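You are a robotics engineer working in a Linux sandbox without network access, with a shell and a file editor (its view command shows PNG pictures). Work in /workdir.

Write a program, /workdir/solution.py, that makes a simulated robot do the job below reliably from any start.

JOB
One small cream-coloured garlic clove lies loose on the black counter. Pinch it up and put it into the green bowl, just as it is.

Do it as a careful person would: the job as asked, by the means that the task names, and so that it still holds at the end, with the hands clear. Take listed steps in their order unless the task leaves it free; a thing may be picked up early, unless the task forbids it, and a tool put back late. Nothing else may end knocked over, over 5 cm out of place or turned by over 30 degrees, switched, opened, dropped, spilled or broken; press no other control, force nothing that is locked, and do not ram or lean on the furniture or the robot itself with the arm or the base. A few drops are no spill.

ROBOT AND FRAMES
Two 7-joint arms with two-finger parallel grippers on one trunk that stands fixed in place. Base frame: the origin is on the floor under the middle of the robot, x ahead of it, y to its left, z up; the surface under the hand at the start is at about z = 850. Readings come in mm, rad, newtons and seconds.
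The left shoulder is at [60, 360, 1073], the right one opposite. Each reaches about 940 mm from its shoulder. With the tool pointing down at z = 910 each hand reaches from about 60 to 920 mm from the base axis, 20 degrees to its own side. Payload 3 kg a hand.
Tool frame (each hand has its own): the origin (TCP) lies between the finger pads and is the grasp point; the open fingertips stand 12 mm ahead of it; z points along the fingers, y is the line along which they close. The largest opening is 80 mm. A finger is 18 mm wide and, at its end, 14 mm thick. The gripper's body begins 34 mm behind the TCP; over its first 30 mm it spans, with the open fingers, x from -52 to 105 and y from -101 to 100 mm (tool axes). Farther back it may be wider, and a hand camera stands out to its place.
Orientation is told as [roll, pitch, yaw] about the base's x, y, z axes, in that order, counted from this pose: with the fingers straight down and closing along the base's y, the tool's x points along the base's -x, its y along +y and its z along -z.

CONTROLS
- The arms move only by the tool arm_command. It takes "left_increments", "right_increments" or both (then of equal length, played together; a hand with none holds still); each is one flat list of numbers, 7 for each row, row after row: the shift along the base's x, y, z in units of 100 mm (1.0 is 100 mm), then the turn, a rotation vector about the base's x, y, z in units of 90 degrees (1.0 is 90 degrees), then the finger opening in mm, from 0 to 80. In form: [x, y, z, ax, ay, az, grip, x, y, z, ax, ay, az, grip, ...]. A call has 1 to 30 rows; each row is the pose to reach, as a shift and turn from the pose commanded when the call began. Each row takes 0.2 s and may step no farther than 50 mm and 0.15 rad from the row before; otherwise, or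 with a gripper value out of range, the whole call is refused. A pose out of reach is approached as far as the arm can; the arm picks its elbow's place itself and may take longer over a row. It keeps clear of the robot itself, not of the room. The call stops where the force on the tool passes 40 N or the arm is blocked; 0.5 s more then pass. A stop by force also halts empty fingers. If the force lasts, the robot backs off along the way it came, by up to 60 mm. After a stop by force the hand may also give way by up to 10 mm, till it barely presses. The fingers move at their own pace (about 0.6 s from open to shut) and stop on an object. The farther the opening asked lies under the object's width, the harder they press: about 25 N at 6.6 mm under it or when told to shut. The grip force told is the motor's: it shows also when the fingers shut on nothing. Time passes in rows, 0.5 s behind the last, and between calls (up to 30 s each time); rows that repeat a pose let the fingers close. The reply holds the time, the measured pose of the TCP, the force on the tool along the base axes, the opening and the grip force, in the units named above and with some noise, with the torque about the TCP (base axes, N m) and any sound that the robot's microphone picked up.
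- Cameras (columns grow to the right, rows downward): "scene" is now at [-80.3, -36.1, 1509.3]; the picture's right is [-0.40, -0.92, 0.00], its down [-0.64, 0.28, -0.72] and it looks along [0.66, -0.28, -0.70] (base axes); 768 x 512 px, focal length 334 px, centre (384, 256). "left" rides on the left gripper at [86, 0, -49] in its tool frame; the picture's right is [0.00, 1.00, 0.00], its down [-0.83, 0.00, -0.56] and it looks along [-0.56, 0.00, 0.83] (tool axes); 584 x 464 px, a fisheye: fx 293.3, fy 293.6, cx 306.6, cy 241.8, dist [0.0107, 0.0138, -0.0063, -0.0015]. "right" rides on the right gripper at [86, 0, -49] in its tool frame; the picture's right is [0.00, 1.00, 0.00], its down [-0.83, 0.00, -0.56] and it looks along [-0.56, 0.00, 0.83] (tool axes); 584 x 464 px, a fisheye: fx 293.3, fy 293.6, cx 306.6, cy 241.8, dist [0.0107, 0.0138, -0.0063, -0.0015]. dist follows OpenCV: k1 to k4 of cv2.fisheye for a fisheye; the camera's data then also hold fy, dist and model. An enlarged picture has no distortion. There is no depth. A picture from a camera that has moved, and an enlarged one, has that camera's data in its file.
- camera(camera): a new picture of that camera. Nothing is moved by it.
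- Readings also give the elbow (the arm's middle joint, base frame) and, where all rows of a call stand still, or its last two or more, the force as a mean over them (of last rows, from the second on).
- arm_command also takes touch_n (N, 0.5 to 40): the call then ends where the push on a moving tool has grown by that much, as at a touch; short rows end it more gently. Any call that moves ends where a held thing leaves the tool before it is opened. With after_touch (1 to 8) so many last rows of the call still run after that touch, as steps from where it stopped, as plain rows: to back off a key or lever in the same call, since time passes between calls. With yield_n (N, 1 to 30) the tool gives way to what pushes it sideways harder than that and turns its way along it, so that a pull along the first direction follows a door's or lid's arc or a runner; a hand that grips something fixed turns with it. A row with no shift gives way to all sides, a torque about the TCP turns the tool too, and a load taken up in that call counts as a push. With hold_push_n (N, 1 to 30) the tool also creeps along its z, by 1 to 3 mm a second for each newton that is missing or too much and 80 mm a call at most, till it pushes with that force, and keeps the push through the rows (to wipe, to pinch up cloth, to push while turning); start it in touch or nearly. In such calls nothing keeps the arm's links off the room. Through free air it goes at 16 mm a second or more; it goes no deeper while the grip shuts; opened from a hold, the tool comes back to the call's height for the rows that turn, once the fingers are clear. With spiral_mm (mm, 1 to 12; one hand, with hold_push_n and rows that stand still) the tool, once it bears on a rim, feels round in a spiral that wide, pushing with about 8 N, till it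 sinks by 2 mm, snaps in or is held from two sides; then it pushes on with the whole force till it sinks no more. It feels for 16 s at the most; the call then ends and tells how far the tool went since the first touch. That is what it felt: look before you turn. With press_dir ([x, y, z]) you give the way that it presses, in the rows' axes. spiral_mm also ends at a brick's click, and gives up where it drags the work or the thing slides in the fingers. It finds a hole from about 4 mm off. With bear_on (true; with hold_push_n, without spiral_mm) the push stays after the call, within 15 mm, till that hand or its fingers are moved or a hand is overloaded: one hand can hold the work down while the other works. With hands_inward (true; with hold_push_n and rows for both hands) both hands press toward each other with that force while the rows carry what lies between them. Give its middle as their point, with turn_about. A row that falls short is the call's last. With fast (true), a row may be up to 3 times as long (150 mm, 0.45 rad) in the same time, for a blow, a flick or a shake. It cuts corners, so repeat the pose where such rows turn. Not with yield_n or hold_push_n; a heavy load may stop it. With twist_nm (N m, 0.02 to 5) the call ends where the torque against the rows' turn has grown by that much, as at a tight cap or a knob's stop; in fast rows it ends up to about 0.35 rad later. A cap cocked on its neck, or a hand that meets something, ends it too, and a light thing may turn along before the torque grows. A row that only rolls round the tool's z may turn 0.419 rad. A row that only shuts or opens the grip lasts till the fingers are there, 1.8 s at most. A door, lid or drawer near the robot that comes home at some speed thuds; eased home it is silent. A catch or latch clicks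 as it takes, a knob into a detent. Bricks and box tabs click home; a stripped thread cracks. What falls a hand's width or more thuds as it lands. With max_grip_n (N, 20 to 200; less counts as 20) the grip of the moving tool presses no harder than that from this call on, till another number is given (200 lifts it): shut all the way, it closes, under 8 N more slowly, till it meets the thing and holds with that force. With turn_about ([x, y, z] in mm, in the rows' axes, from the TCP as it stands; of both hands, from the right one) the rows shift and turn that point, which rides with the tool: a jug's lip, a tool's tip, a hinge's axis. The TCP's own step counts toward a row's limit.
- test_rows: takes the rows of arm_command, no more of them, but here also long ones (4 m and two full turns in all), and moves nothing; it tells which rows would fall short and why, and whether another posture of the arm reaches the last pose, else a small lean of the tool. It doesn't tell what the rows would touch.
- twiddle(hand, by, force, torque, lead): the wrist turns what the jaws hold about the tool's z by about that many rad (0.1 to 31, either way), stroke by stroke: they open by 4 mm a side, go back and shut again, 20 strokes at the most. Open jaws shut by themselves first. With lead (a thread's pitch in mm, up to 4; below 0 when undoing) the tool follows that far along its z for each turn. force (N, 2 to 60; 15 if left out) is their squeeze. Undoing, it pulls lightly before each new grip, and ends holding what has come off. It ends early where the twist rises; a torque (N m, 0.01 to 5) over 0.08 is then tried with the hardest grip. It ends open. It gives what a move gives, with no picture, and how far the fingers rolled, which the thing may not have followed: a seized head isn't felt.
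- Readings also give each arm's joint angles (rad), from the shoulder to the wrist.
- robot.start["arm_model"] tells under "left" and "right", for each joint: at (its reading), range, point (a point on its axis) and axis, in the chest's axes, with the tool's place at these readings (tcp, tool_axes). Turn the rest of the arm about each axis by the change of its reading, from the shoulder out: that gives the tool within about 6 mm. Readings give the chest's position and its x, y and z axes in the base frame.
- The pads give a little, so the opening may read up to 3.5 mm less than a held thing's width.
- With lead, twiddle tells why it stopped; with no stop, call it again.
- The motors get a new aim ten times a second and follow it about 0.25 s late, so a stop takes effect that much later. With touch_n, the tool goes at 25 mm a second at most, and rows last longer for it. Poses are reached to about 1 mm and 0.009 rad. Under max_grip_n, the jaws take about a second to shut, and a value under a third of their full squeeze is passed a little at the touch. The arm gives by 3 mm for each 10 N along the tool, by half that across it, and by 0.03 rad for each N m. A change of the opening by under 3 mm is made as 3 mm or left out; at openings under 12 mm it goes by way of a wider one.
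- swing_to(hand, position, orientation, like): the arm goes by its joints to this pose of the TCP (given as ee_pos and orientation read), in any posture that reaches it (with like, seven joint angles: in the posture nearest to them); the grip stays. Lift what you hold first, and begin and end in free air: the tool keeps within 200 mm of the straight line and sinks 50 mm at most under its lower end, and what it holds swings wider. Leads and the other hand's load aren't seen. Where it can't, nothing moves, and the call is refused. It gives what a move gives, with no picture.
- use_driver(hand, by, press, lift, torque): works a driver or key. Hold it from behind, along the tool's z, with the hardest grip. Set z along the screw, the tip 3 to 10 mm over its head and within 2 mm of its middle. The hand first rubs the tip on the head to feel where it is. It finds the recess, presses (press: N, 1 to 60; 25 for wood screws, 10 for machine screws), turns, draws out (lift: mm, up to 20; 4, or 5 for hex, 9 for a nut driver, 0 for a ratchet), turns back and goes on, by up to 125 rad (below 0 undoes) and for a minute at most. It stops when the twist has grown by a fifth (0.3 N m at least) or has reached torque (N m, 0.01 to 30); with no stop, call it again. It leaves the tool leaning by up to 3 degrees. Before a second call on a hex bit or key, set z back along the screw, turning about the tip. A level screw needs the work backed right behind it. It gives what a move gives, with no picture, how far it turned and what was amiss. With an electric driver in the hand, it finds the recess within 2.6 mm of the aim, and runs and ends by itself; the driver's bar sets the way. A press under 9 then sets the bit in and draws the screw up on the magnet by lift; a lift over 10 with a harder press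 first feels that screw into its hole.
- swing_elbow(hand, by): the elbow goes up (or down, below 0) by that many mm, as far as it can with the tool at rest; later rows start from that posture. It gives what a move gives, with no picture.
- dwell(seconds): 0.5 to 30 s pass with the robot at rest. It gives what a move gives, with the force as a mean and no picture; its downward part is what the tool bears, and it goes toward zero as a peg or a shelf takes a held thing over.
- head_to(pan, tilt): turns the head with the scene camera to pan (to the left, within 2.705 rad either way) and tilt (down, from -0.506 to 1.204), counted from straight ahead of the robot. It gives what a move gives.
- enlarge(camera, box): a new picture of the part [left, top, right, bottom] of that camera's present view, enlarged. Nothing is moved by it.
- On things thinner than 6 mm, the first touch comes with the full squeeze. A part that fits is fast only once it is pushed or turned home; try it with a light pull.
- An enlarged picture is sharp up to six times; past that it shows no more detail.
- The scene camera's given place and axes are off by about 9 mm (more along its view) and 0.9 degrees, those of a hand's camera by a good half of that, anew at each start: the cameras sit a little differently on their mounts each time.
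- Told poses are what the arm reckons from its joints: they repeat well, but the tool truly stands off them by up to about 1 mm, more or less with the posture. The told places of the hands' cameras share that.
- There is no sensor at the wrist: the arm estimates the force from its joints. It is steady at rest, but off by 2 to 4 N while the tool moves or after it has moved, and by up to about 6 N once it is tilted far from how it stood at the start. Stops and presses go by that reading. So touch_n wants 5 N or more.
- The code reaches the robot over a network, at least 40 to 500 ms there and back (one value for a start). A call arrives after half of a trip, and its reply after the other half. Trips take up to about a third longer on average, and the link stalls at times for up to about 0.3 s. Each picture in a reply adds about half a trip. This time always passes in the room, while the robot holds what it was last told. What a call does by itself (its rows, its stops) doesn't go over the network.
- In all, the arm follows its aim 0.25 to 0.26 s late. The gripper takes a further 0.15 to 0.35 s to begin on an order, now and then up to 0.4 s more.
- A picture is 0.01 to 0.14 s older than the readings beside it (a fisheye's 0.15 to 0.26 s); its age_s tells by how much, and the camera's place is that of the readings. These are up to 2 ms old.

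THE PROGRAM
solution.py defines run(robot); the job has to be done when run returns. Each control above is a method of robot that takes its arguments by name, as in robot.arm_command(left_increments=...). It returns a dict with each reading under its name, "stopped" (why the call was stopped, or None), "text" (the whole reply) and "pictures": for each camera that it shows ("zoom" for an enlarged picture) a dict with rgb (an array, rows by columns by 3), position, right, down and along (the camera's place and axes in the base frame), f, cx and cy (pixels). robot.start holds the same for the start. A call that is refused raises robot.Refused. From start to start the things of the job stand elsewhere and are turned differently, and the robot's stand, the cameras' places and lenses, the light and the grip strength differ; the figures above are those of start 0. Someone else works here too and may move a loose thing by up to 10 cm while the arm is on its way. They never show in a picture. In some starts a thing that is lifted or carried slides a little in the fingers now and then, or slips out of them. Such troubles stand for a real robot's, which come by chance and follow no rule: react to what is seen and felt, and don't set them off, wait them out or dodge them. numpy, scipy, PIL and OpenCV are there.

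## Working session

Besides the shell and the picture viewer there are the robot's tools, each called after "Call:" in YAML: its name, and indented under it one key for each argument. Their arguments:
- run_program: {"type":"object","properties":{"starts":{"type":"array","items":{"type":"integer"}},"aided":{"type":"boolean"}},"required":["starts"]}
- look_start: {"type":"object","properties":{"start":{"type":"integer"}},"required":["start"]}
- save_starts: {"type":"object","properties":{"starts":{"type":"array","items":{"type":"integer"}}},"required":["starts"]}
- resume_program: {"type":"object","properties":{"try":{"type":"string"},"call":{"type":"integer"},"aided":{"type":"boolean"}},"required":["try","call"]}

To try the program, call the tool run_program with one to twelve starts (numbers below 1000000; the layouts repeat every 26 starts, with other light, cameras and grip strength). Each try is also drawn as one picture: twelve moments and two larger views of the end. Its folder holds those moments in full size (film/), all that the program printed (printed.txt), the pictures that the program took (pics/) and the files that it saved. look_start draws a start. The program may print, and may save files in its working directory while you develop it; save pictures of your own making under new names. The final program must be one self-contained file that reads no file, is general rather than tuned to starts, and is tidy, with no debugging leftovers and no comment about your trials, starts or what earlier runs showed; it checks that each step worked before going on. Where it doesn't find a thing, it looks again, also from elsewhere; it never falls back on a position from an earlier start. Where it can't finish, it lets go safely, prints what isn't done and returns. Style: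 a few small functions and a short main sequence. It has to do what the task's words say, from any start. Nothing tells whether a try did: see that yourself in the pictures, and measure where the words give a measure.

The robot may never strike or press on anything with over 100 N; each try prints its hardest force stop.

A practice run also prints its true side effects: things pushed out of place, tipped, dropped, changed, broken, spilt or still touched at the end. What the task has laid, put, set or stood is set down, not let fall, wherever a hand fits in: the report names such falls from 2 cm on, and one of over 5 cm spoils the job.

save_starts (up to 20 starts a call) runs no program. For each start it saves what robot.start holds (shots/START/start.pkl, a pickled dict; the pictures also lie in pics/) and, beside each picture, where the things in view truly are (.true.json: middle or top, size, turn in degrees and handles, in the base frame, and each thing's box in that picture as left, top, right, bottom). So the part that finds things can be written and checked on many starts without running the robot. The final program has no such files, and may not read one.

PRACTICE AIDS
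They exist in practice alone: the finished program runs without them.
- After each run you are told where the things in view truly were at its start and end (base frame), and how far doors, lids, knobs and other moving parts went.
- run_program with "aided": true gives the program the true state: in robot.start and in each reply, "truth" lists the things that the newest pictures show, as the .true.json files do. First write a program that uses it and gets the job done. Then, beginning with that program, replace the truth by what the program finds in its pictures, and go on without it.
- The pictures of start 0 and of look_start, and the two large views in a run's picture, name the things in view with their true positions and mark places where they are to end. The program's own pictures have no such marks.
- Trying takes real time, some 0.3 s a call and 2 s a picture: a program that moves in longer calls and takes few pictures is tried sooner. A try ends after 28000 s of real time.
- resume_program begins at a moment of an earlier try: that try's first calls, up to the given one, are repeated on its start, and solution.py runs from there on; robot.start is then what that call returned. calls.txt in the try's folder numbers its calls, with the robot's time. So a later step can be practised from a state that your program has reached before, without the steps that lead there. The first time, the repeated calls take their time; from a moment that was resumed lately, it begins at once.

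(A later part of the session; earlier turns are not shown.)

```bash
cd /workdir; cat main.py; echo ------; cat exp5.py
```

```text
"""Pinch a loose garlic clove off the counter and set it down in the green bowl."""
from collections import namedtuple
from itertools import product

import cv2
import numpy as np
from scipy.optimize import least_squares
from scipy.spatial.transform import Rotation

# Lengths are in mm, angles in rad and forces in N.
COUNTER_Z = 850.0
WORK_AREA = np.array([[230.0, -600.0], [850.0, 600.0]])
UP = np.array([0.0, 0.0, 1.0])
SHOULDER = np.array([60.0, 360.0])
PARK = np.array([450.0, 450.0, 1200.0])
ATTEMPTS = 8

# The hand, in its tool frame.
TIP_AHEAD = 12.0
TIP_HALF_WIDTH = 9.0
BODY_BEHIND = 34.0
CAMERA_AT = np.array([86.0, 0.0, -49.0])
CAMERA_TILT = 0.59
METAL_TIP = np.array([[8.7, 9.0, 12.0], [8.7, 13.7, 12.0], [8.7, 13.7, -1.0], [8.7, 9.0, -1.0]])
FINGER_BOXES = [((-9, 0, -7), (9, 14, 12)), ((-11, 9, -34), (11, 27, -7))]
BODY_BOXES = [((-21, -101, -60), (21, 101, -34)), ((-30, -101, -115), (30, 101, -60)),
              ((-54, -16, -83), (-30, 16, -46)), ((72, -16, -90), (110, 16, -48)),
              ((30, -6, -100), (80, 6, -70))]
GRIP_STEP = 3.0

Bowl = namedtuple("Bowl", "xy radius height")
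Clove = namedtuple("Clove", "xy footprint")
Pose = namedtuple("Pose", "position yaw lean")
Grasp = namedtuple("Grasp", "above down opening")


# ---------------------------------------------------------------- camera geometry

def camera_axes(pic):
    return np.array([pic["right"], pic["down"], pic["along"]])


def bend(pic, angle):
    """How far from the picture's centre, in focal lengths, a ray that far off the axis shows."""
    if pic.get("model") != "fisheye":
        return np.tan(np.minimum(angle, 1.5))
    return angle * np.polyval([*pic["dist"][::-1], 1.0], angle ** 2)


def project(pic, points):
    """The pixels at which points of the base frame show."""
    local = (points - pic["position"]) @ camera_axes(pic).T
    off = np.hypot(local[..., 0], local[..., 1]) + 1e-9
    flat = local[..., :2] * (bend(pic, np.arctan2(off, local[..., 2])) / off)[..., None]
    return flat * [pic["f"], pic.get("fy", pic["f"])] + [pic["cx"], pic["cy"]]


def rays(pic, pixels):
    """The unit vectors of the base frame along which these pixels look."""
    flat = (pixels - np.array([pic["cx"], pic["cy"]])) / [pic["f"], pic.get("fy", pic["f"])]
    off = np.linalg.norm(flat, axis=-1, keepdims=True) + 1e-9
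    angles = np.linspace(0.0, 1.5, 1500)
    angle = np.interp(off, bend(pic, angles), angles)
    return np.concatenate([flat / off * np.sin(angle), np.cos(angle)], axis=-1) @ camera_axes(pic)


def top_view(pic, low, high, height, grain=1.0):
    """The picture laid flat at a height over the counter: the colour and the x, y of each cell."""
    xy = np.moveaxis(np.mgrid[low[0]:high[0]:grain, low[1]:high[1]:grain], 0, -1)
    pixels = project(pic, np.insert(xy, 2, COUNTER_Z + height, axis=-1)).astype(np.float32)
    return cv2.remap(pic["rgb"], pixels, None, cv2.INTER_LINEAR), xy


# ---------------------------------------------------------------- finding things

def disc(width):
    return cv2.getStructuringElement(cv2.MORPH_ELLIPSE, (int(width) | 1,) * 2)


def green_mask(rgb):
    """The bowl's pixels, with its paler rim and without its dim glow on the counter."""
    smooth = cv2.GaussianBlur(rgb.astype(np.float32), (0, 0), 1.0)
    red, green, blue = np.moveaxis(np.log(smooth + 12.0), -1, 0)
    tint = np.minimum(green - (red + blue) / 2, green - red + 0.05)
    glaze = ((tint > 0.135) & (smooth[..., 1] > 30)).astype(np.uint8)
    glaze = cv2.morphologyEx(glaze, cv2.MORPH_OPEN, disc(3))
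    rim = (tint > 0.075) & (smooth[..., 1] > 55) & (cv2.dilate(glaze, disc(9)) > 0)
    return cv2.morphologyEx(glaze | rim, cv2.MORPH_CLOSE, disc(5))


def outside_wall(bowl, points):
    """How far sideways points lie outside the bowl's rounded wall."""
    share = np.clip((points[..., 2] - COUNTER_Z) / bowl.height, 0.0, 1.0)
    wall = bowl.radius * (1.0 - 0.45 * (1.0 - share) ** 2.3)
    return np.linalg.norm(points[..., :2] - bowl.xy, axis=-1) - wall


def find_bowl(pic):
    """A round bowl, nearly as high as its radius, fitted to the largest green outline, or None."""
    outlines, _ = cv2.findContours(green_mask(pic["rgb"]), cv2.RETR_EXTERNAL, cv2.CHAIN_APPROX_NONE)
    outline = max(outlines, key=cv2.contourArea, default=None)
    if outline is None or cv2.contourArea(outline) < 400:
        return None
    sight = rays(pic, cv2.convexHull(outline)[:, 0].astype(float))
    sight = sight[sight[:, 2] < -0.05]
    if len(sight) < 10:
        return None

    def crossings(top):
        drop = COUNTER_Z + np.linspace(0.0, top, 18)[:, None] - pic["position"][2]
        return pic["position"] + (drop / sight[:, 2])[..., None] * sight

    def shaped(params):
        return Bowl(params[:2], params[2], 0.9 * params[2])

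    def misses(params):
        return outside_wall(shaped(params), crossings(shaped(params).height)).min(axis=0)

    middle, radius = cv2.minEnclosingCircle(crossings(60.0)[-1, :, :2].astype(np.float32))
    params = np.array([*middle, np.clip(radius, 50.0, 100.0)])
    for scale in (6.0, 1.5):
        params = least_squares(misses, params, loss="cauchy", f_scale=scale).x
    fits = 45 < params[2] < 110 and np.median(np.abs(misses(params))) < 3.0
    return shaped(params) if fits else None


def find_cloves(pic, low, high, grain=1.0):
    """The pale, clove-sized spots with dark counter round them, the most clove-like first."""
    rgb, xy = top_view(pic, low, high, 3.0, grain)
    grey = cv2.GaussianBlur(rgb.mean(axis=2).astype(np.float32), (0, 0), 0.8)
    grey[cv2.dilate(green_mask(rgb), disc(3 / grain)) > 0] = np.percentile(grey, 25)
    window = np.ones((int(41 / grain),) * 2, np.uint8)
    relief = cv2.morphologyEx(grey, cv2.MORPH_TOPHAT, window)
    pale = (relief > 20) & (relief > 0.33 * cv2.dilate(relief, window))
    _, labels, stats, _ = cv2.connectedComponentsWithStats(pale.astype(np.uint8))
    areas = stats[:, cv2.CC_STAT_AREA] * grain ** 2
    found = []
    for label in np.flatnonzero((areas > 120) & (areas < 750)):
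        spot = labels == label
        apart = cv2.distanceTransform((~spot).astype(np.uint8), cv2.DIST_L2, 3) * grain
        contrast = np.median(grey[spot]) / (np.percentile(grey[(apart > 3) & (apart < 8)], 92) + 5)
        width, length = sorted(cv2.minAreaRect(xy[spot].astype(np.float32))[1])
        colour = rgb[spot].mean(axis=0)
        if width > 8 and 17 < length < 46 and contrast > 1.4 and np.ptp(colour) < 0.35 * colour.max():
            oddness = abs(np.log(areas[label] / 320)) + 1 / contrast
            found.append((oddness, Clove(xy[spot].mean(axis=0), xy[spot])))
    return [clove for _, clove in sorted(found, key=lambda entry: entry[0])]


def find_clove_near(pic, xy, reach, grain=1.0):
    cloves = find_cloves(pic, xy - reach - 25, xy + reach + 25, grain)
    return next((clove for clove in cloves if np.linalg.norm(clove.xy - xy) < reach), None)


def match_fingertip(pic, corners):
    """How well a finger's metal tip is found near where it should show, and the ray to its end."""
    grey = np.where(green_mask(pic["rgb"]), 25, pic["rgb"].mean(axis=2)).astype(np.float32)
    pixels = project(pic, corners)
    left, top = np.floor(pixels.min(axis=0)).astype(int) - 8
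    right, bottom = np.ceil(pixels.max(axis=0)).astype(int) + [8, -4]
    model = np.zeros((bottom - top, right - left), np.float32)
    cv2.fillConvexPoly(model, np.round((pixels - [left, top]) * 16).astype(np.int32), 1.0, shift=4)
    slack = 40
    area = grey[top - slack:bottom + slack, left - slack:right + slack]
    _, score, _, best = cv2.minMaxLoc(cv2.matchTemplate(area, model, cv2.TM_CCOEFF_NORMED))
    return score, rays(pic, pixels[:2].mean(axis=0) + best - slack)


# ---------------------------------------------------------------- the hand

def tool_axes(yaw, lean):
    """Fingers down, leant about their closing line (over 0: the camera rises), then turned."""
    return Rotation.from_euler("ZY", [yaw, lean]).as_matrix() @ np.diag([-1.0, 1.0, -1.0])


def between(start, end, share):
    return Pose(*(a + share * (b - a) for a, b in zip(start, end)))


class Hand:
    """One arm with its commanded pose, its gripper and its camera."""

    def __init__(self, robot, side):
        self.robot, self.side, self.reply = robot, side, robot.start
        self.mirror = np.array([1.0, 1.0 if side == "left" else -1.0, 1.0])
        self.opening = 80.0
        self.tips_seen = {}
        self.adopt_measured_pose()

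    def read(self, name):
        return np.array(self.reply[f"{self.side}_{name}"], dtype=float)

    def measured_axes(self):
        return Rotation.from_euler("xyz", self.read("orientation")).as_matrix() @ tool_axes(0, 0)

    def adopt_measured_pose(self):
        _, lean, yaw = self.read("orientation")
        self.pose, self.axes = Pose(self.read("ee_pos"), yaw, lean), self.measured_axes()

    def rows(self, poses):
        rows = []
        for pose in poses:
            turn = Rotation.from_matrix(tool_axes(pose.yaw, pose.lean) @ self.axes.T).as_rotvec()
            rows += [*(pose.position - self.pose.position) / 100, *turn / (np.pi / 2), self.opening]
        return {f"{self.side}_increments": [float(value) for value in rows]}

    def reaches(self, *poses):
        way = [between(self.pose, poses[0], share) for share in (0.25, 0.5, 0.75)]
        return "fall short" not in self.robot.test_rows(**self.rows([*way, *poses]))["text"]

    def move(self, pose, step=40.0, **options):
        """Go straight to a pose, by `step` a row. Tells whether the hand got there."""
        turn = abs(pose.yaw - self.pose.yaw) + abs(pose.lean - self.pose.lean)
        count = int(max(np.linalg.norm(pose.position - self.pose.position) / step, turn / 0.13)) + 1
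        if count > 22:
            return self.move(between(self.pose, pose, 0.5), step, **options) and self.move(pose, step, **options)
        way = [between(self.pose, pose, (row + 1) / count) for row in range(count)]
        self.reply = self.robot.arm_command(**self.rows(way), **options)
        self.pose, self.axes = pose, tool_axes(pose.yaw, pose.lean)
        if self.reply["stopped"]:
            self.adopt_measured_pose()
        return not self.reply["stopped"] and np.linalg.norm(self.read("ee_pos") - pose.position) < 6

    def rise(self, by, **options):
        return self.move(self.pose._replace(position=self.pose.position + by * UP), **options)

    def grip(self, opening):
        self.opening = float(np.clip(opening, 0.0, 80.0))
        row = {f"{self.side}_increments": [0.0] * 6 + [self.opening]}
        self.reply = self.robot.arm_command(**row, max_grip_n=20)
        if self.reply["stopped"]:
            self.adopt_measured_pose()

    def squeeze(self):
        """How far something between the pads keeps them from the opening asked."""
        return self.read("finger_gap") - self.opening

    def look(self):
        """A picture of the hand's camera. Open fingertips in it tell where the camera truly sits."""
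        pic = self.robot.camera(camera=self.side)["pictures"][self.side]
        position, axes = self.read("ee_pos"), self.measured_axes()
        for finger in (-1, 1) if self.opening > 60 else ():
            corners = (METAL_TIP + [0, self.read("finger_gap") / 2, 0]) * [1, finger, 1]
            score, ray = match_fingertip(pic, position + corners @ axes.T)
            if score > self.tips_seen.get(finger, [0.88])[0]:
                from_camera = corners[:2].mean(axis=0) + (position - pic["position"]) @ axes
                self.tips_seen[finger] = (score, from_camera, ray @ axes)
        return self.corrected(pic)

    def zoom(self, pic, xy):
        """An enlarged picture of the counter round a place in `pic`."""
        middle = project(pic, np.append(xy, COUNTER_Z))
        middle = np.clip(middle, 60, np.array(pic["rgb"].shape[1::-1]) - 60)
        box = [int(value) for value in (*(middle - 60), *(middle + 60))]
        return self.corrected(self.robot.enlarge(camera=self.side, box=box)["pictures"]["zoom"])

    def corrected(self, pic):
        """The picture with its camera shifted so that the rays to the fingertips meet them."""
        weight, pull = 0.002 * np.eye(3), np.zeros(3)
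        for _, from_camera, ray in self.tips_seen.values():
            across = np.eye(3) - np.outer(ray, ray)
            weight, pull = weight + across, pull + across @ from_camera
        return dict(pic, position=pic["position"] + self.measured_axes() @ np.linalg.solve(weight, pull))

    def look_down_at(self, xy, height, yaw=0.0):
        """A picture of a place from straight above, or from nearer the robot if that is too far."""
        for lean in (CAMERA_TILT, CAMERA_TILT / 2, 0.0):
            camera = np.append(xy, COUNTER_Z) - height * tool_axes(yaw, lean - CAMERA_TILT)[:, 2]
            pose = Pose(camera - tool_axes(yaw, lean) @ CAMERA_AT, yaw, lean)
            pose.position[2] = max(pose.position[2], COUNTER_Z + 110)
            if self.reaches(pose):
                break
        self.move(pose)
        return self.look()

    def park(self):
        self.move(Pose(PARK * self.mirror, 0.0, 0.0))


# ---------------------------------------------------------------- planning the pinch

def box_points(boxes):
    grids = [np.meshgrid(*(np.linspace(a, b, int((b - a) / 8) + 2) for a, b in zip(*box))) for box in boxes]
    return np.concatenate([np.stack(grid, axis=-1).reshape(-1, 3) for grid in grids])


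def clearance(grasp, bowl):
    """The least room between the bowl and the hand on its way down to a grasp."""
    finger = box_points(FINGER_BOXES) + [0, grasp.opening / 2, 0]
    points = np.concatenate([finger, finger * [1, -1, 1], box_points(BODY_BOXES)])
    points = points @ tool_axes(grasp.down.yaw, grasp.down.lean).T
    way = points + np.linspace(grasp.down.position, grasp.above.position, 9)[:, None]
    return np.maximum(outside_wall(bowl, way), way[..., 2] - COUNTER_Z - bowl.height).min()


def heading(yaw):
    """The level directions of the hand: ahead, and along the closing line."""
    return np.array([[np.cos(yaw), np.sin(yaw)], [-np.sin(yaw), np.cos(yaw)]])


def make_grasp(clove, yaw, lean, aside, bowl):
    """Fingertips on the counter across the clove's longest chord, their middle `aside` of it."""
    ahead, across = (clove.footprint @ heading(yaw).T).T
    chords, edges = np.histogram(ahead, bins=np.arange(ahead.min(), ahead.max() + 1.5, 1.5))
    widest = edges[:-1][chords > 0.9 * chords.max()].mean() + 0.75
    middle = np.array([widest, (across.min() + across.max()) / 2 + aside]) @ heading(yaw)
    axes = tool_axes(yaw, lean)
    lowest_edge = axes @ [-TIP_HALF_WIDTH * np.clip(lean / 0.15, -1, 1), 0, TIP_AHEAD]
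    down = np.append(middle, COUNTER_Z) - lowest_edge
    above = down - axes[:, 2] * (bowl.height + 20) / np.cos(lean)
    steps = np.ceil((14 + 2 * abs(aside)) / GRIP_STEP)
    return Grasp(Pose(above, yaw, lean), Pose(down, yaw, lean), np.ptp(across) - 4 + steps * GRIP_STEP)


def narrowest_yaw(clove):
    """The hand's yaw at which it closes across the clove's least width."""
    yaws = np.radians(np.arange(-90.0, 90.0))
    return min(yaws, key=lambda yaw: np.ptp(clove.footprint @ heading(yaw)[1]))


# ---------------------------------------------------------------- the steps of the job

def close_gently(hand):
    """Close in small steps till the clove is held. Gives up if a finger climbs its sloping side."""
    level = hand.read("ee_pos")[2]
    while hand.opening > 5 + GRIP_STEP:
        hand.grip(hand.opening - GRIP_STEP)
        if hand.reply["stopped"] or hand.read("ee_pos")[2] > level + 0.9:
            return False
        if hand.squeeze() > 2.8:
            return True
    return False
------

def truth(hand):
    r=hand.robot.camera(camera=hand.side)
    return [(t['name'][7],t['centre'],t['yaw'],t['tilt']) for t in r.get('truth',[]) if 'garlic' in t['name']]
def run(robot):
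    L,H=Hand(robot,'left'),Hand(robot,'right')
    L.park()
    home=np.array([467.,78.]); xy=np.array([467.,28.]); bowl=Bowl(np.array([548,-236.]),76,68)
    for dyaw,lean,aside in TRIALS:
        H.grip(80)
        pic=H.look_down_at(xy,200)
        c=find_clove_near(pic,xy,80); c=find_clove_near(H.zoom(pic,c.xy),c.xy,10,0.25); xy=c.xy
        y0=narrowest_yaw(c)
        yaw=(y0+np.radians(dyaw)+np.pi/2+.1)%np.pi-np.pi/2-.1
        g=make_grasp(c,yaw,np.radians(lean),aside,bowl)
        H.opening=g.opening
        H.move(g.above); H.move(g.down._replace(position=g.down.position+20*UP),step=20); H.move(g.down._replace(position=g.down.position+4*UP),step=5,touch_n=7)
        H.rise(-10,step=1.5,touch_n=5); z0=H.read('ee_pos')[2]; o=H.read('orientation')[0]
        ok=close_gently(H)
        s=f"dyaw {dyaw} lean {lean} aside {aside} y0 {np.degrees(y0):.0f} op {g.opening:.1f} dz {z0-g.down.position[2]:.1f} roll {o} ok {ok} ask {H.opening:.1f} gap {H.read('finger_gap')} gf {H.read('gripper_force')} up {H.read('ee_pos')[2]-z0:.1f} F {H.read('ft_force')[2]}"
        if ok:
            p0=H.pose; H.rise(25,step=7); H.move(H.pose._replace(position=H.pose.position+[0,60,0])); H.move(H.pose._replace(position=H.pose.position-[0,60,0]))
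            s+=f" after {H.read('finger_gap')} {H.read('gripper_force')}"
            t=truth(H); s+=f' {[x[2:] for x in t]}'
            if H.squeeze()>1.5:
                ny=p0.yaw-np.radians(t[0][2]+90) if t else p0.yaw
                if abs(ny)>1.7: ny=p0.yaw
                pos=np.r_[home+ (p0.position[:2]-xy)@heading(ny-p0.yaw),p0.position[2]+8]
                H.move(Pose(pos,ny,p0.lean),step=10); H.rise(-14,step=2,touch_n=5); H.rise(1); xy=home
        H.grip(H.read('finger_gap')+10); H.rise(80)
        print(s)
    print(truth(H))
```

```bash
cd /workdir; ls; ls runs | tail -40; cat grid.py; cat summ.py
```

```text
exp3.py
exp4.py
exp5.py
g.png
grid.py
handfig.py
lib0.py
m1.png
m2.png
main.py
mont.py
pics
runs
shots
solution.py
start0
summ.py
t1.py
t2.py
t3.py
vision.py
002_start0
003_start0
004_start0
005_start0
006_start0
007_start0
008_start1
008_start10
008_start11
008_start12
008_start2
008_start3
008_start4
008_start5
008_start6
008_start7
008_start8
008_start9
009_start0
010_start0
import sys,numpy as np,cv2,os
out=sys.argv[1]; cols=int(sys.argv[2]); ims=[]
for f in sys.argv[3:]:
    im=cv2.imread(f); s=min(584/im.shape[1],464/im.shape[0]); im=cv2.resize(im,None,fx=s,fy=s,interpolation=cv2.INTER_AREA)
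    c=np.zeros((464,584,3),np.uint8); c[:im.shape[0],:im.shape[1]]=im
    cv2.putText(c,'/'.join(f.split('/')[-3::2]),(5,18),0,0.55,(0,255,255),1); ims.append(c)
while len(ims)%cols: ims.append(ims[0]*0)
cv2.imwrite(out,np.vstack([np.hstack(ims[i:i+cols]) for i in range(0,len(ims),cols)]))
import pickle,json,sys,glob
for n in map(int,sys.argv[1:]):
    s=pickle.load(open(f'shots/{n}/start.pkl','rb'))
    print('==',n,'L',s['left_ee_pos'],s['left_orientation'],'R',s['right_ee_pos'],s['right_orientation'],'head',s['head pan, tilt'],s['pictures']['scene']['position'], s['chest position'])
    seen={}
    for c in ('scene','left','right'):
        for t in json.load(open(f'shots/{n}/pics/000_{c}.true.json'))['things']:
            k=(t['name'],tuple(t['centre']),tuple(t['size']))
            seen.setdefault(k,[t,[]])
            if 'box' in t: seen[k][1].append(c)
    for k,(t,cs) in seen.items():
        print('   ',t['name'],t['centre'],t['size'],t['yaw'],t['tilt'],t['foot_top_z'],cs)
```

```bash
cd /workdir; python3 summ.py 0 1 2 3 4 5 6 7 8 9 10 11 12; cat t3.py; ls runs/008_start4 runs/008_start4/pics
```

```text
== 0 L [555.8, 66.1, 1234.6] [0.0, 0.0, -0.001] R [442.2, -299.5, 1178.8] [0.0, 0.0, 0.0] head [-0.407, 0.771] [ -80.3  -36.1 1509.3] [0.1, -0.1, 1073.0]
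    bowl [548.0, -236.0, 884.0] [152.0, 150.0, 68.0] 47.0 0 [850.0, 918.0] ['scene', 'left', 'right']
    garlic husk [467.0, 28.0, 856.0] [13.0, 13.0, 27.0] -90.0 90 [848.0, 864.0] ['scene', 'left', 'right']
    garlic husk [467.0, 27.0, 853.0] [15.0, 9.0, 27.0] -90.0 90 [846.0, 859.0] ['right']
    ramekin [687.0, 230.0, 873.0] [90.0, 88.0, 46.0] -90.0 0 [850.0, 896.0] ['scene', 'left', 'right']
== 1 L [570.2, 109.5, 1182.9] [0.0, 0.0, 0.0] R [535.4, -279.9, 1202.4] [0.0, 0.0, 0.0] head [-0.304, 1.049] [ -94.4  -21.9 1486.4] [-0.1, 0.0, 1073.1]
    bowl [406.0, -134.0, 884.0] [152.0, 150.0, 68.0] -159.0 0 [850.0, 918.0] ['scene', 'left', 'right']
    garlic husk [417.0, 28.0, 856.0] [13.0, 13.0, 27.0] -90.0 90 [848.0, 864.0] ['scene', 'left', 'right']
    garlic husk [417.0, 27.0, 853.0] [15.0, 9.0, 27.0] -90.0 90 [846.0, 859.0] ['right']
    ramekin [480.0, 335.0, 873.0] [90.0, 88.0, 46.0] -90.0 0 [850.0, 896.0] ['scene', 'left', 'right']
== 2 L [554.2, 51.7, 1189.9] [0.0, 0.0, 0.0] R [506.8, -430.6, 1201.9] [0.0, 0.0, 0.0] head [-0.007, 0.677] [-6.830e+01 -7.000e-01  1.518e+03] [-0.2, 0.0, 1073.0]
    bowl [493.0, -291.0, 884.0] [152.0, 150.0, 68.0] -74.0 0 [850.0, 918.0] ['scene', 'left', 'right']
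    garlic husk [417.0, 78.0, 856.0] [13.0, 13.0, 27.0] -90.0 90 [848.0, 864.0] ['scene', 'left', 'right']
    garlic husk [417.0, 77.0, 853.0] [15.0, 9.0, 27.0] -90.0 90 [846.0, 859.0] ['left', 'right']
    ramekin [557.0, 280.0, 873.0] [90.0, 88.0, 46.0] -90.0 0 [850.0, 896.0] ['scene', 'left', 'right']
== 3 L [472.1, 260.9, 1226.1] [0.0, 0.0, 0.0] R [526.2, -67.7, 1136.0] [0.0, 0.002, 0.002] head [-0.103, 0.909] [ -81.6   -8.5 1497.2] [-0.1, 0.1, 1073.2]
    bowl [686.0, 137.0, 884.0] [152.0, 150.0, 68.0] 23.0 0 [850.0, 918.0] ['scene', 'left', 'right']
    garlic husk [467.0, 78.0, 856.0] [13.0, 13.0, 27.0] -90.0 90 [848.0, 864.0] ['scene', 'left', 'right']
    garlic husk [467.0, 77.0, 853.0] [15.0, 9.0, 27.0] -90.0 90 [846.0, 859.0] ['right']
    ramekin [530.0, 312.0, 873.0] [90.0, 88.0, 46.0] -90.0 0 [850.0, 896.0] ['scene', 'left', 'right']
== 4 L [602.3, 270.3, 1148.6] [0.0, -0.002, 0.0] R [503.0, -221.7, 1141.5] [0.0, 0.0, 0.0] head [-0.106, 0.59] [ -65.3  -10.5 1526.5] [0.1, -0.1, 1073.0]
    bowl [536.0, -36.0, 884.0] [152.0, 150.0, 68.0] 158.0 0 [850.0, 918.0] ['scene', 'left', 'right']
    garlic husk [467.0, 28.0, 856.0] [13.0, 13.0, 27.0] -90.0 90 [848.0, 864.0] ['scene', 'left', 'right']
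    ramekin [347.0, 230.0, 873.0] [90.0, 88.0, 46.0] -90.0 0 [850.0, 896.0] ['scene', 'left', 'right']
    garlic husk [467.0, 27.0, 853.0] [15.0, 9.0, 27.0] -90.0 90 [846.0, 859.0] ['right']
== 5 L [651.4, 227.5, 1231.1] [0.0, 0.0, 0.0] R [571.4, -366.5, 1192.2] [0.0, 0.0, 0.0] head [-0.295, 0.84] [ -80.5  -25.4 1503.2] [0.0, 0.2, 1072.9]
    bowl [696.0, -166.0, 884.0] [152.0, 150.0, 68.0] 133.0 0 [850.0, 918.0] ['scene', 'left', 'right']
    ramekin [644.0, 280.0, 873.0] [90.0, 88.0, 46.0] -90.0 0 [850.0, 896.0] ['scene', 'left', 'right']
== 6 L [533.9, 251.7, 1222.0] [0.0, 0.0, 0.0] R [503.8, -186.1, 1221.8] [0.0, 0.0, 0.0] head [-0.286, 0.826] [ -79.6  -24.9 1504.4] [-0.1, 0.1, 1073.0]
    bowl [771.0, -110.0, 884.0] [152.0, 150.0, 68.0] 85.0 0 [850.0, 918.0] ['scene', 'left', 'right']
    ramekin [596.0, 330.0, 873.0] [90.0, 88.0, 46.0] -90.0 0 [850.0, 896.0] ['scene', 'left', 'right']
    garlic husk [417.0, 128.0, 856.0] [13.0, 13.0, 27.0] -90.0 90 [848.0, 864.0] ['scene', 'left', 'right']
    garlic husk [417.0, 127.0, 853.0] [15.0, 9.0, 27.0] -90.0 90 [846.0, 859.0] ['right']
== 7 L [472.1, 300.8, 1147.3] [0.0, 0.0, 0.0] R [627.2, -119.4, 1199.6] [0.0, 0.001, -0.002] head [-0.045, 0.654] [ -67.4   -4.3 1520.4] [0.1, 0.1, 1073.2]
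    bowl [656.0, 116.0, 884.0] [152.0, 150.0, 68.0] -150.0 0 [850.0, 918.0] ['scene', 'left', 'right']
    ramekin [426.0, 330.0, 873.0] [90.0, 88.0, 46.0] -90.0 0 [850.0, 896.0] ['scene', 'left', 'right']
    garlic husk [417.0, 128.0, 856.0] [13.0, 13.0, 27.0] -90.0 90 [848.0, 864.0] ['scene', 'left', 'right']
    garlic husk [417.0, 127.0, 853.0] [15.0, 9.0, 27.0] -90.0 90 [846.0, 859.0] ['right']
== 8 L [531.2, 216.9, 1212.7] [0.0, 0.0, 0.0] R [480.5, -236.6, 1135.3] [0.0, 0.0, 0.0] head [0.131, 0.747] [ -72.3   12.  1511.6] [-0.0, 0.0, 1072.9]
    bowl [741.0, -126.0, 884.0] [152.0, 150.0, 68.0] -41.0 0 [850.0, 918.0] ['scene', 'left', 'right']
    garlic husk [417.0, 128.0, 856.0] [13.0, 13.0, 27.0] -90.0 90 [848.0, 864.0] ['scene', 'left', 'right']
    garlic husk [417.0, 127.0, 853.0] [15.0, 9.0, 27.0] -90.0 90 [846.0, 859.0] ['right']
    ramekin [679.0, 330.0, 873.0] [90.0, 88.0, 46.0] -90.0 0 [850.0, 896.0] ['scene', 'left', 'right']
== 9 L [526.5, 131.8, 1168.8] [0.0, 0.0, 0.0] R [589.3, -376.9, 1190.8] [0.0, -0.002, 0.0] head [0.052, 1.005] [ -87.9    4.1 1489.7] [-0.1, -0.2, 1073.0]
    bowl [607.0, -165.0, 884.0] [152.0, 150.0, 68.0] -13.0 0 [850.0, 918.0] ['scene', 'left', 'right']
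    garlic husk [417.0, 28.0, 856.0] [13.0, 13.0, 27.0] -90.0 90 [848.0, 864.0] ['scene', 'left', 'right']
    garlic husk [417.0, 27.0, 853.0] [15.0, 9.0, 27.0] -90.0 90 [846.0, 859.0] ['right']
    ramekin [480.0, 381.0, 873.0] [90.0, 88.0, 46.0] -90.0 0 [850.0, 896.0] ['scene', 'left']
== 10 L [492.1, 214.3, 1176.5] [0.0, 0.0, 0.002] R [477.5, -207.2, 1207.9] [0.0, 0.0, 0.0] head [-0.169, 0.911] [ -82.4  -14.  1497. ] [-0.1, -0.1, 1073.1]
    bowl [600.0, -73.0, 884.0] [152.0, 150.0, 68.0] 146.0 0 [850.0, 918.0] ['scene', 'left', 'right']
    ramekin [563.0, 280.0, 873.0] [90.0, 88.0, 46.0] -90.0 0 [850.0, 896.0] ['scene', 'left', 'right']
    garlic husk [417.0, 78.0, 856.0] [13.0, 13.0, 27.0] -90.0 90 [848.0, 864.0] ['scene', 'left', 'right']
    garlic husk [417.0, 77.0, 853.0] [15.0, 9.0, 27.0] -90.0 90 [846.0, 859.0] ['right']
== 11 L [558.0, 146.9, 1219.7] [0.0, 0.0, 0.0] R [432.2, -290.7, 1169.4] [0.0, 0.0, 0.0] head [0.044, 0.78] [ -73.5    4.1 1508.4] [0.1, -0.1, 1073.0]
    bowl [402.0, -204.0, 884.0] [152.0, 150.0, 68.0] 37.0 0 [850.0, 918.0] ['scene', 'left', 'right']
    ramekin [480.0, 249.0, 873.0] [90.0, 88.0, 46.0] -90.0 0 [850.0, 896.0] ['scene', 'left', 'right']
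    garlic husk [417.0, 78.0, 856.0] [13.0, 13.0, 27.0] -90.0 90 [848.0, 864.0] ['scene', 'left', 'right']
    garlic husk [417.0, 77.0, 853.0] [15.0, 9.0, 27.0] -90.0 90 [846.0, 859.0] ['right']
== 12 L [509.9, 89.5, 1141.5] [0.0, 0.0, 0.0] R [456.2, -238.1, 1155.7] [0.0, 0.0, -0.003] head [-0.548, 0.906] [ -93.1  -43.2 1497.5] [-0.1, -0.0, 1073.0]
    bowl [744.0, -224.0, 884.0] [152.0, 150.0, 68.0] 167.0 0 [850.0, 918.0] ['scene', 'left', 'right']
    garlic husk [417.0, 28.0, 856.0] [13.0, 13.0, 27.0] -90.0 90 [848.0, 864.0] ['scene', 'left', 'right']
    garlic husk [417.0, 27.0, 853.0] [15.0, 9.0, 27.0] -90.0 90 [846.0, 859.0] ['right']
    ramekin [546.0, 230.0, 873.0] [90.0, 88.0, 46.0] -90.0 0 [850.0, 896.0] ['scene', 'left', 'right']
import pickle,numpy as np
from vision import *
np.set_printoptions(precision=1,suppress=True,linewidth=200)
exec(open('t1.py').read().split('E_=[]')[0].split('linewidth=200)')[1])
zs=np.arange(0,72,6); best=np.full(len(zs),999.)
ims=[]
for n,tag in ((1,'hover'),(1,'close'),(1,'over'),(10,'hover'),(9,'hover'),(11,'over'),(11,'close'),(6,'bowl2'),(7,'hover'),(4,'scene'),(12,'scene'),(6,'scene')):
    D={x[0]:x[1:] for x in pickle.load(open(f'runs/008_start{n}/data.pkl','rb'))}
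    sh,_=calib(*[D['close'][i] for i in (0,2,3,4)])
    p,tr,pos,rot,gap=D[tag]
    if tag!='scene': p=dict(p,position=p['position']+rot@sh)
    m=green_mask(p['rgb']); im=np.ascontiguousarray(p['rgb'][...,::-1])
    cs,_=cv2.findContours(m,0,1); cv2.drawContours(im,cs,-1,(0,0,255),1)
    b=np.array([t for t in D['scene'][1] if t['name']=='bowl'][0]['centre'][:2])
    o=max(cs,key=cv2.contourArea)[:,0]
    if tag in('hover','close','over') and n in (1,11):
        o=o[o[:,0]>3].astype(float); s=rays(p,o)
        apart=np.array([np.linalg.norm(p['position'][:2]+s[:,:2]*((850+z-p['position'][2])/s[:,2])[:,None]-b,axis=1) for z in zs])
        print(n,tag,apart.min(1)); best=np.minimum(best,apart.min(1))
    if tag=='scene':
        u,v=project(p,np.r_[b,890]).astype(int); im=cv2.resize(im[v-58:v+58,u-73:u+73],(584,464))
    ims.append(cv2.resize(im,None,fx=.55,fy=.55,interpolation=cv2.INTER_AREA))
cv2.imwrite('g.png',np.vstack([np.hstack(ims[i:i+4]) for i in (0,4,8)]))
print(zs); print(bowl_radius_at(Bowl(0,76,68),zs))
runs/008_start4:
calls.txt
data.pkl
film
film.png
pics
printed.txt
solution.py

runs/008_start4/pics:
000_left.json
000_left.png
000_right.json
000_right.png
000_scene.json
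000_scene.png
005_scene.json
005_scene.png
007_right.json
007_right.png
010_right.json
010_right.png
011_zoom.json
011_zoom.png
013_right.json
013_right.png
017_right.json
017_right.png
019_right.json
019_right.png
```

View /workdir/start0/pics/000_scene.png

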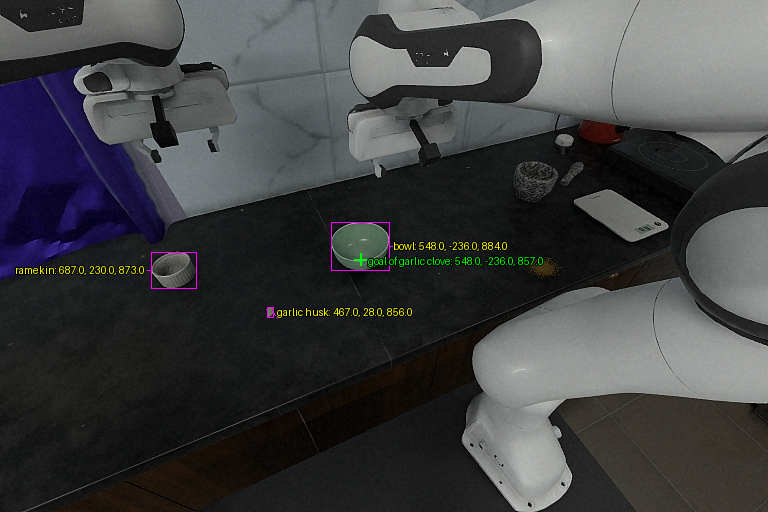

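```bash
cd /workdir; cat runs/008_start4/solution.py | tail -60; cat runs/008_start4/calls.txt; python3 grid.py g.png 3 runs/008_start6/pics/007_*.png runs/008_start6/pics/010_*.png runs/008_start7/pics/007_*.png runs/008_start7/pics/013_*.png runs/008_start4/pics/007_*.png runs/008_start4/pics/019_*.png
```

```text
        r=s.last
        print(s.side,'t',r['time'],'pos',s.pos,r[s.side+'_orientation'],'F',r[s.side+'_ft_force'],'gap',r[s.side+'_finger_gap'],r[s.side+'_gripper_force'],r['stopped'],list(r.get('pictures',{})))
        return r
def pose(yaw,pitch=0): return Rot.from_euler('ZY',[yaw,pitch]).as_matrix()@DOWN
def thing(r,name): return [t for t in r['truth'] if t['name']==name]
def project(p,pts):
    d=np.atleast_2d(pts)-p['position']
    x,y,z=d@p['right'],d@p['down'],d@p['along']
    if p.get('model')=='fisheye':
        r=np.hypot(x,y); t=np.arctan2(r,z); k=p['dist']
        td=t*(1+k[0]*t**2+k[1]*t**4+k[2]*t**6+k[3]*t**8)
        return np.c_[p['cx']+p['f']*td*x/r,p['cy']+p['fy']*td*y/r]
    return np.c_[p['cx']+p['f']*x/z,p['cy']+p['f']*y/z]
def zoom(robot,cam,pt,half=45):
    p=robot.camera(camera=cam)['pictures'][cam]
    u,v=project(p,pt)[0]
    return robot.enlarge(camera=cam,box=[int(u-half),int(v-half),int(u+half),int(v+half)])
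def clove(r):
    g=[t for t in r['truth'] if 'garlic' in t['name']]
    print('  clove',[(t['name'],t['centre'],t['yaw'],t['tilt'],t['foot_top_z']) for t in g])
    return np.array(g[0]['centre']) if g else None
import pickle,io,contextlib
CAM=np.array([86,0,-49.]); AX=np.array([-.56,0,.83])
def run(robot):
  out=[]; log=[]
  def note(tag,r):
      log.append((tag,[(t['name'][:8],t['centre'][:2]) for t in r['truth'] if t['size'][0]!=15]))
  with contextlib.redirect_stdout(io.StringIO()):
    L,R=Arm(robot,'left'),Arm(robot,'right')
    note('start',robot.start)
    L.move([450,450,1200]); R.move([450,-450,1200])
    robot.head_to(pan=0,tilt=0.85)
    r=robot.camera(camera='scene'); note('scene',r)
    out.append(('scene',r['pictures']['scene'],r['truth'],None,None,None))
    b=np.array(thing(r,'bowl')[0]['centre']); g=thing(r,'garlic husk')
    c=np.array(g[0]['centre']) if g else np.array([450,80,856.])
    H=L if b[1]>0 else R
    def snap(tag):
        r=robot.camera(camera=H.side); note(tag,r)
        out.append((tag,r['pictures'][H.side],r['truth'],H.pos,H.rot,H.last[H.side+'_finger_gap'])); return r
    def view(pt,d,p):
        rot=pose(0,p); H.move(pt-rot@(CAM+AX*d),rot)
    view(c,300,0.58); r=snap('over'); c=np.array(thing(r,'garlic husk')[0]['centre'])
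    view(c,190,0.58); r=snap('close'); c=np.array(thing(r,'garlic husk')[0]['centre'])
    u,v=project(r['pictures'][H.side],c)[0]
    z=robot.enlarge(camera=H.side,box=[int(u-45),int(v-45),int(u+45),int(v+45)])
    out.append(('zoom',z['pictures']['zoom'],z['truth'],H.pos,H.rot,80))
    b=np.array(thing(r,'bowl')[0]['centre']) if thing(r,'bowl') else b
    H.move([c[0],c[1],950],pose(0),grip=30); snap('hover')
    if np.hypot(*(b-c)[:2])>200:
        H.move([c[0]+3,c[1],890]); H.move([c[0]+3,c[1],855],touch_n=5,step=3); snap('down')
    H.move(H.pos+[0,0,100])
    H.move([b[0],b[1],990],grip=15); snap('bowl')
    H.move([b[0],b[1],945]); snap('bowl2')
  pickle.dump(out,open('data.pkl','wb'))
  prev={}
  for tag,l in log:
      for n,c in l:
          if n in prev and np.hypot(*(np.array(c)-prev[n]))>2: print('MOVED',n,prev[n],c,'before',tag)
          prev[n]=c
1 2.1 s arm_command
2 4.3 s arm_command
3 5.9 s head_to
4 6.2 s camera
5 10.0 s arm_command
6 10.4 s camera
7 12.2 s arm_command
8 12.7 s camera
9 13.2 s enlarge
10 15.2 s arm_command
11 15.6 s camera
12 17.2 s arm_command
13 18.8 s arm_command
14 19.2 s camera
15 20.6 s arm_command
16 21.0 s camera
```

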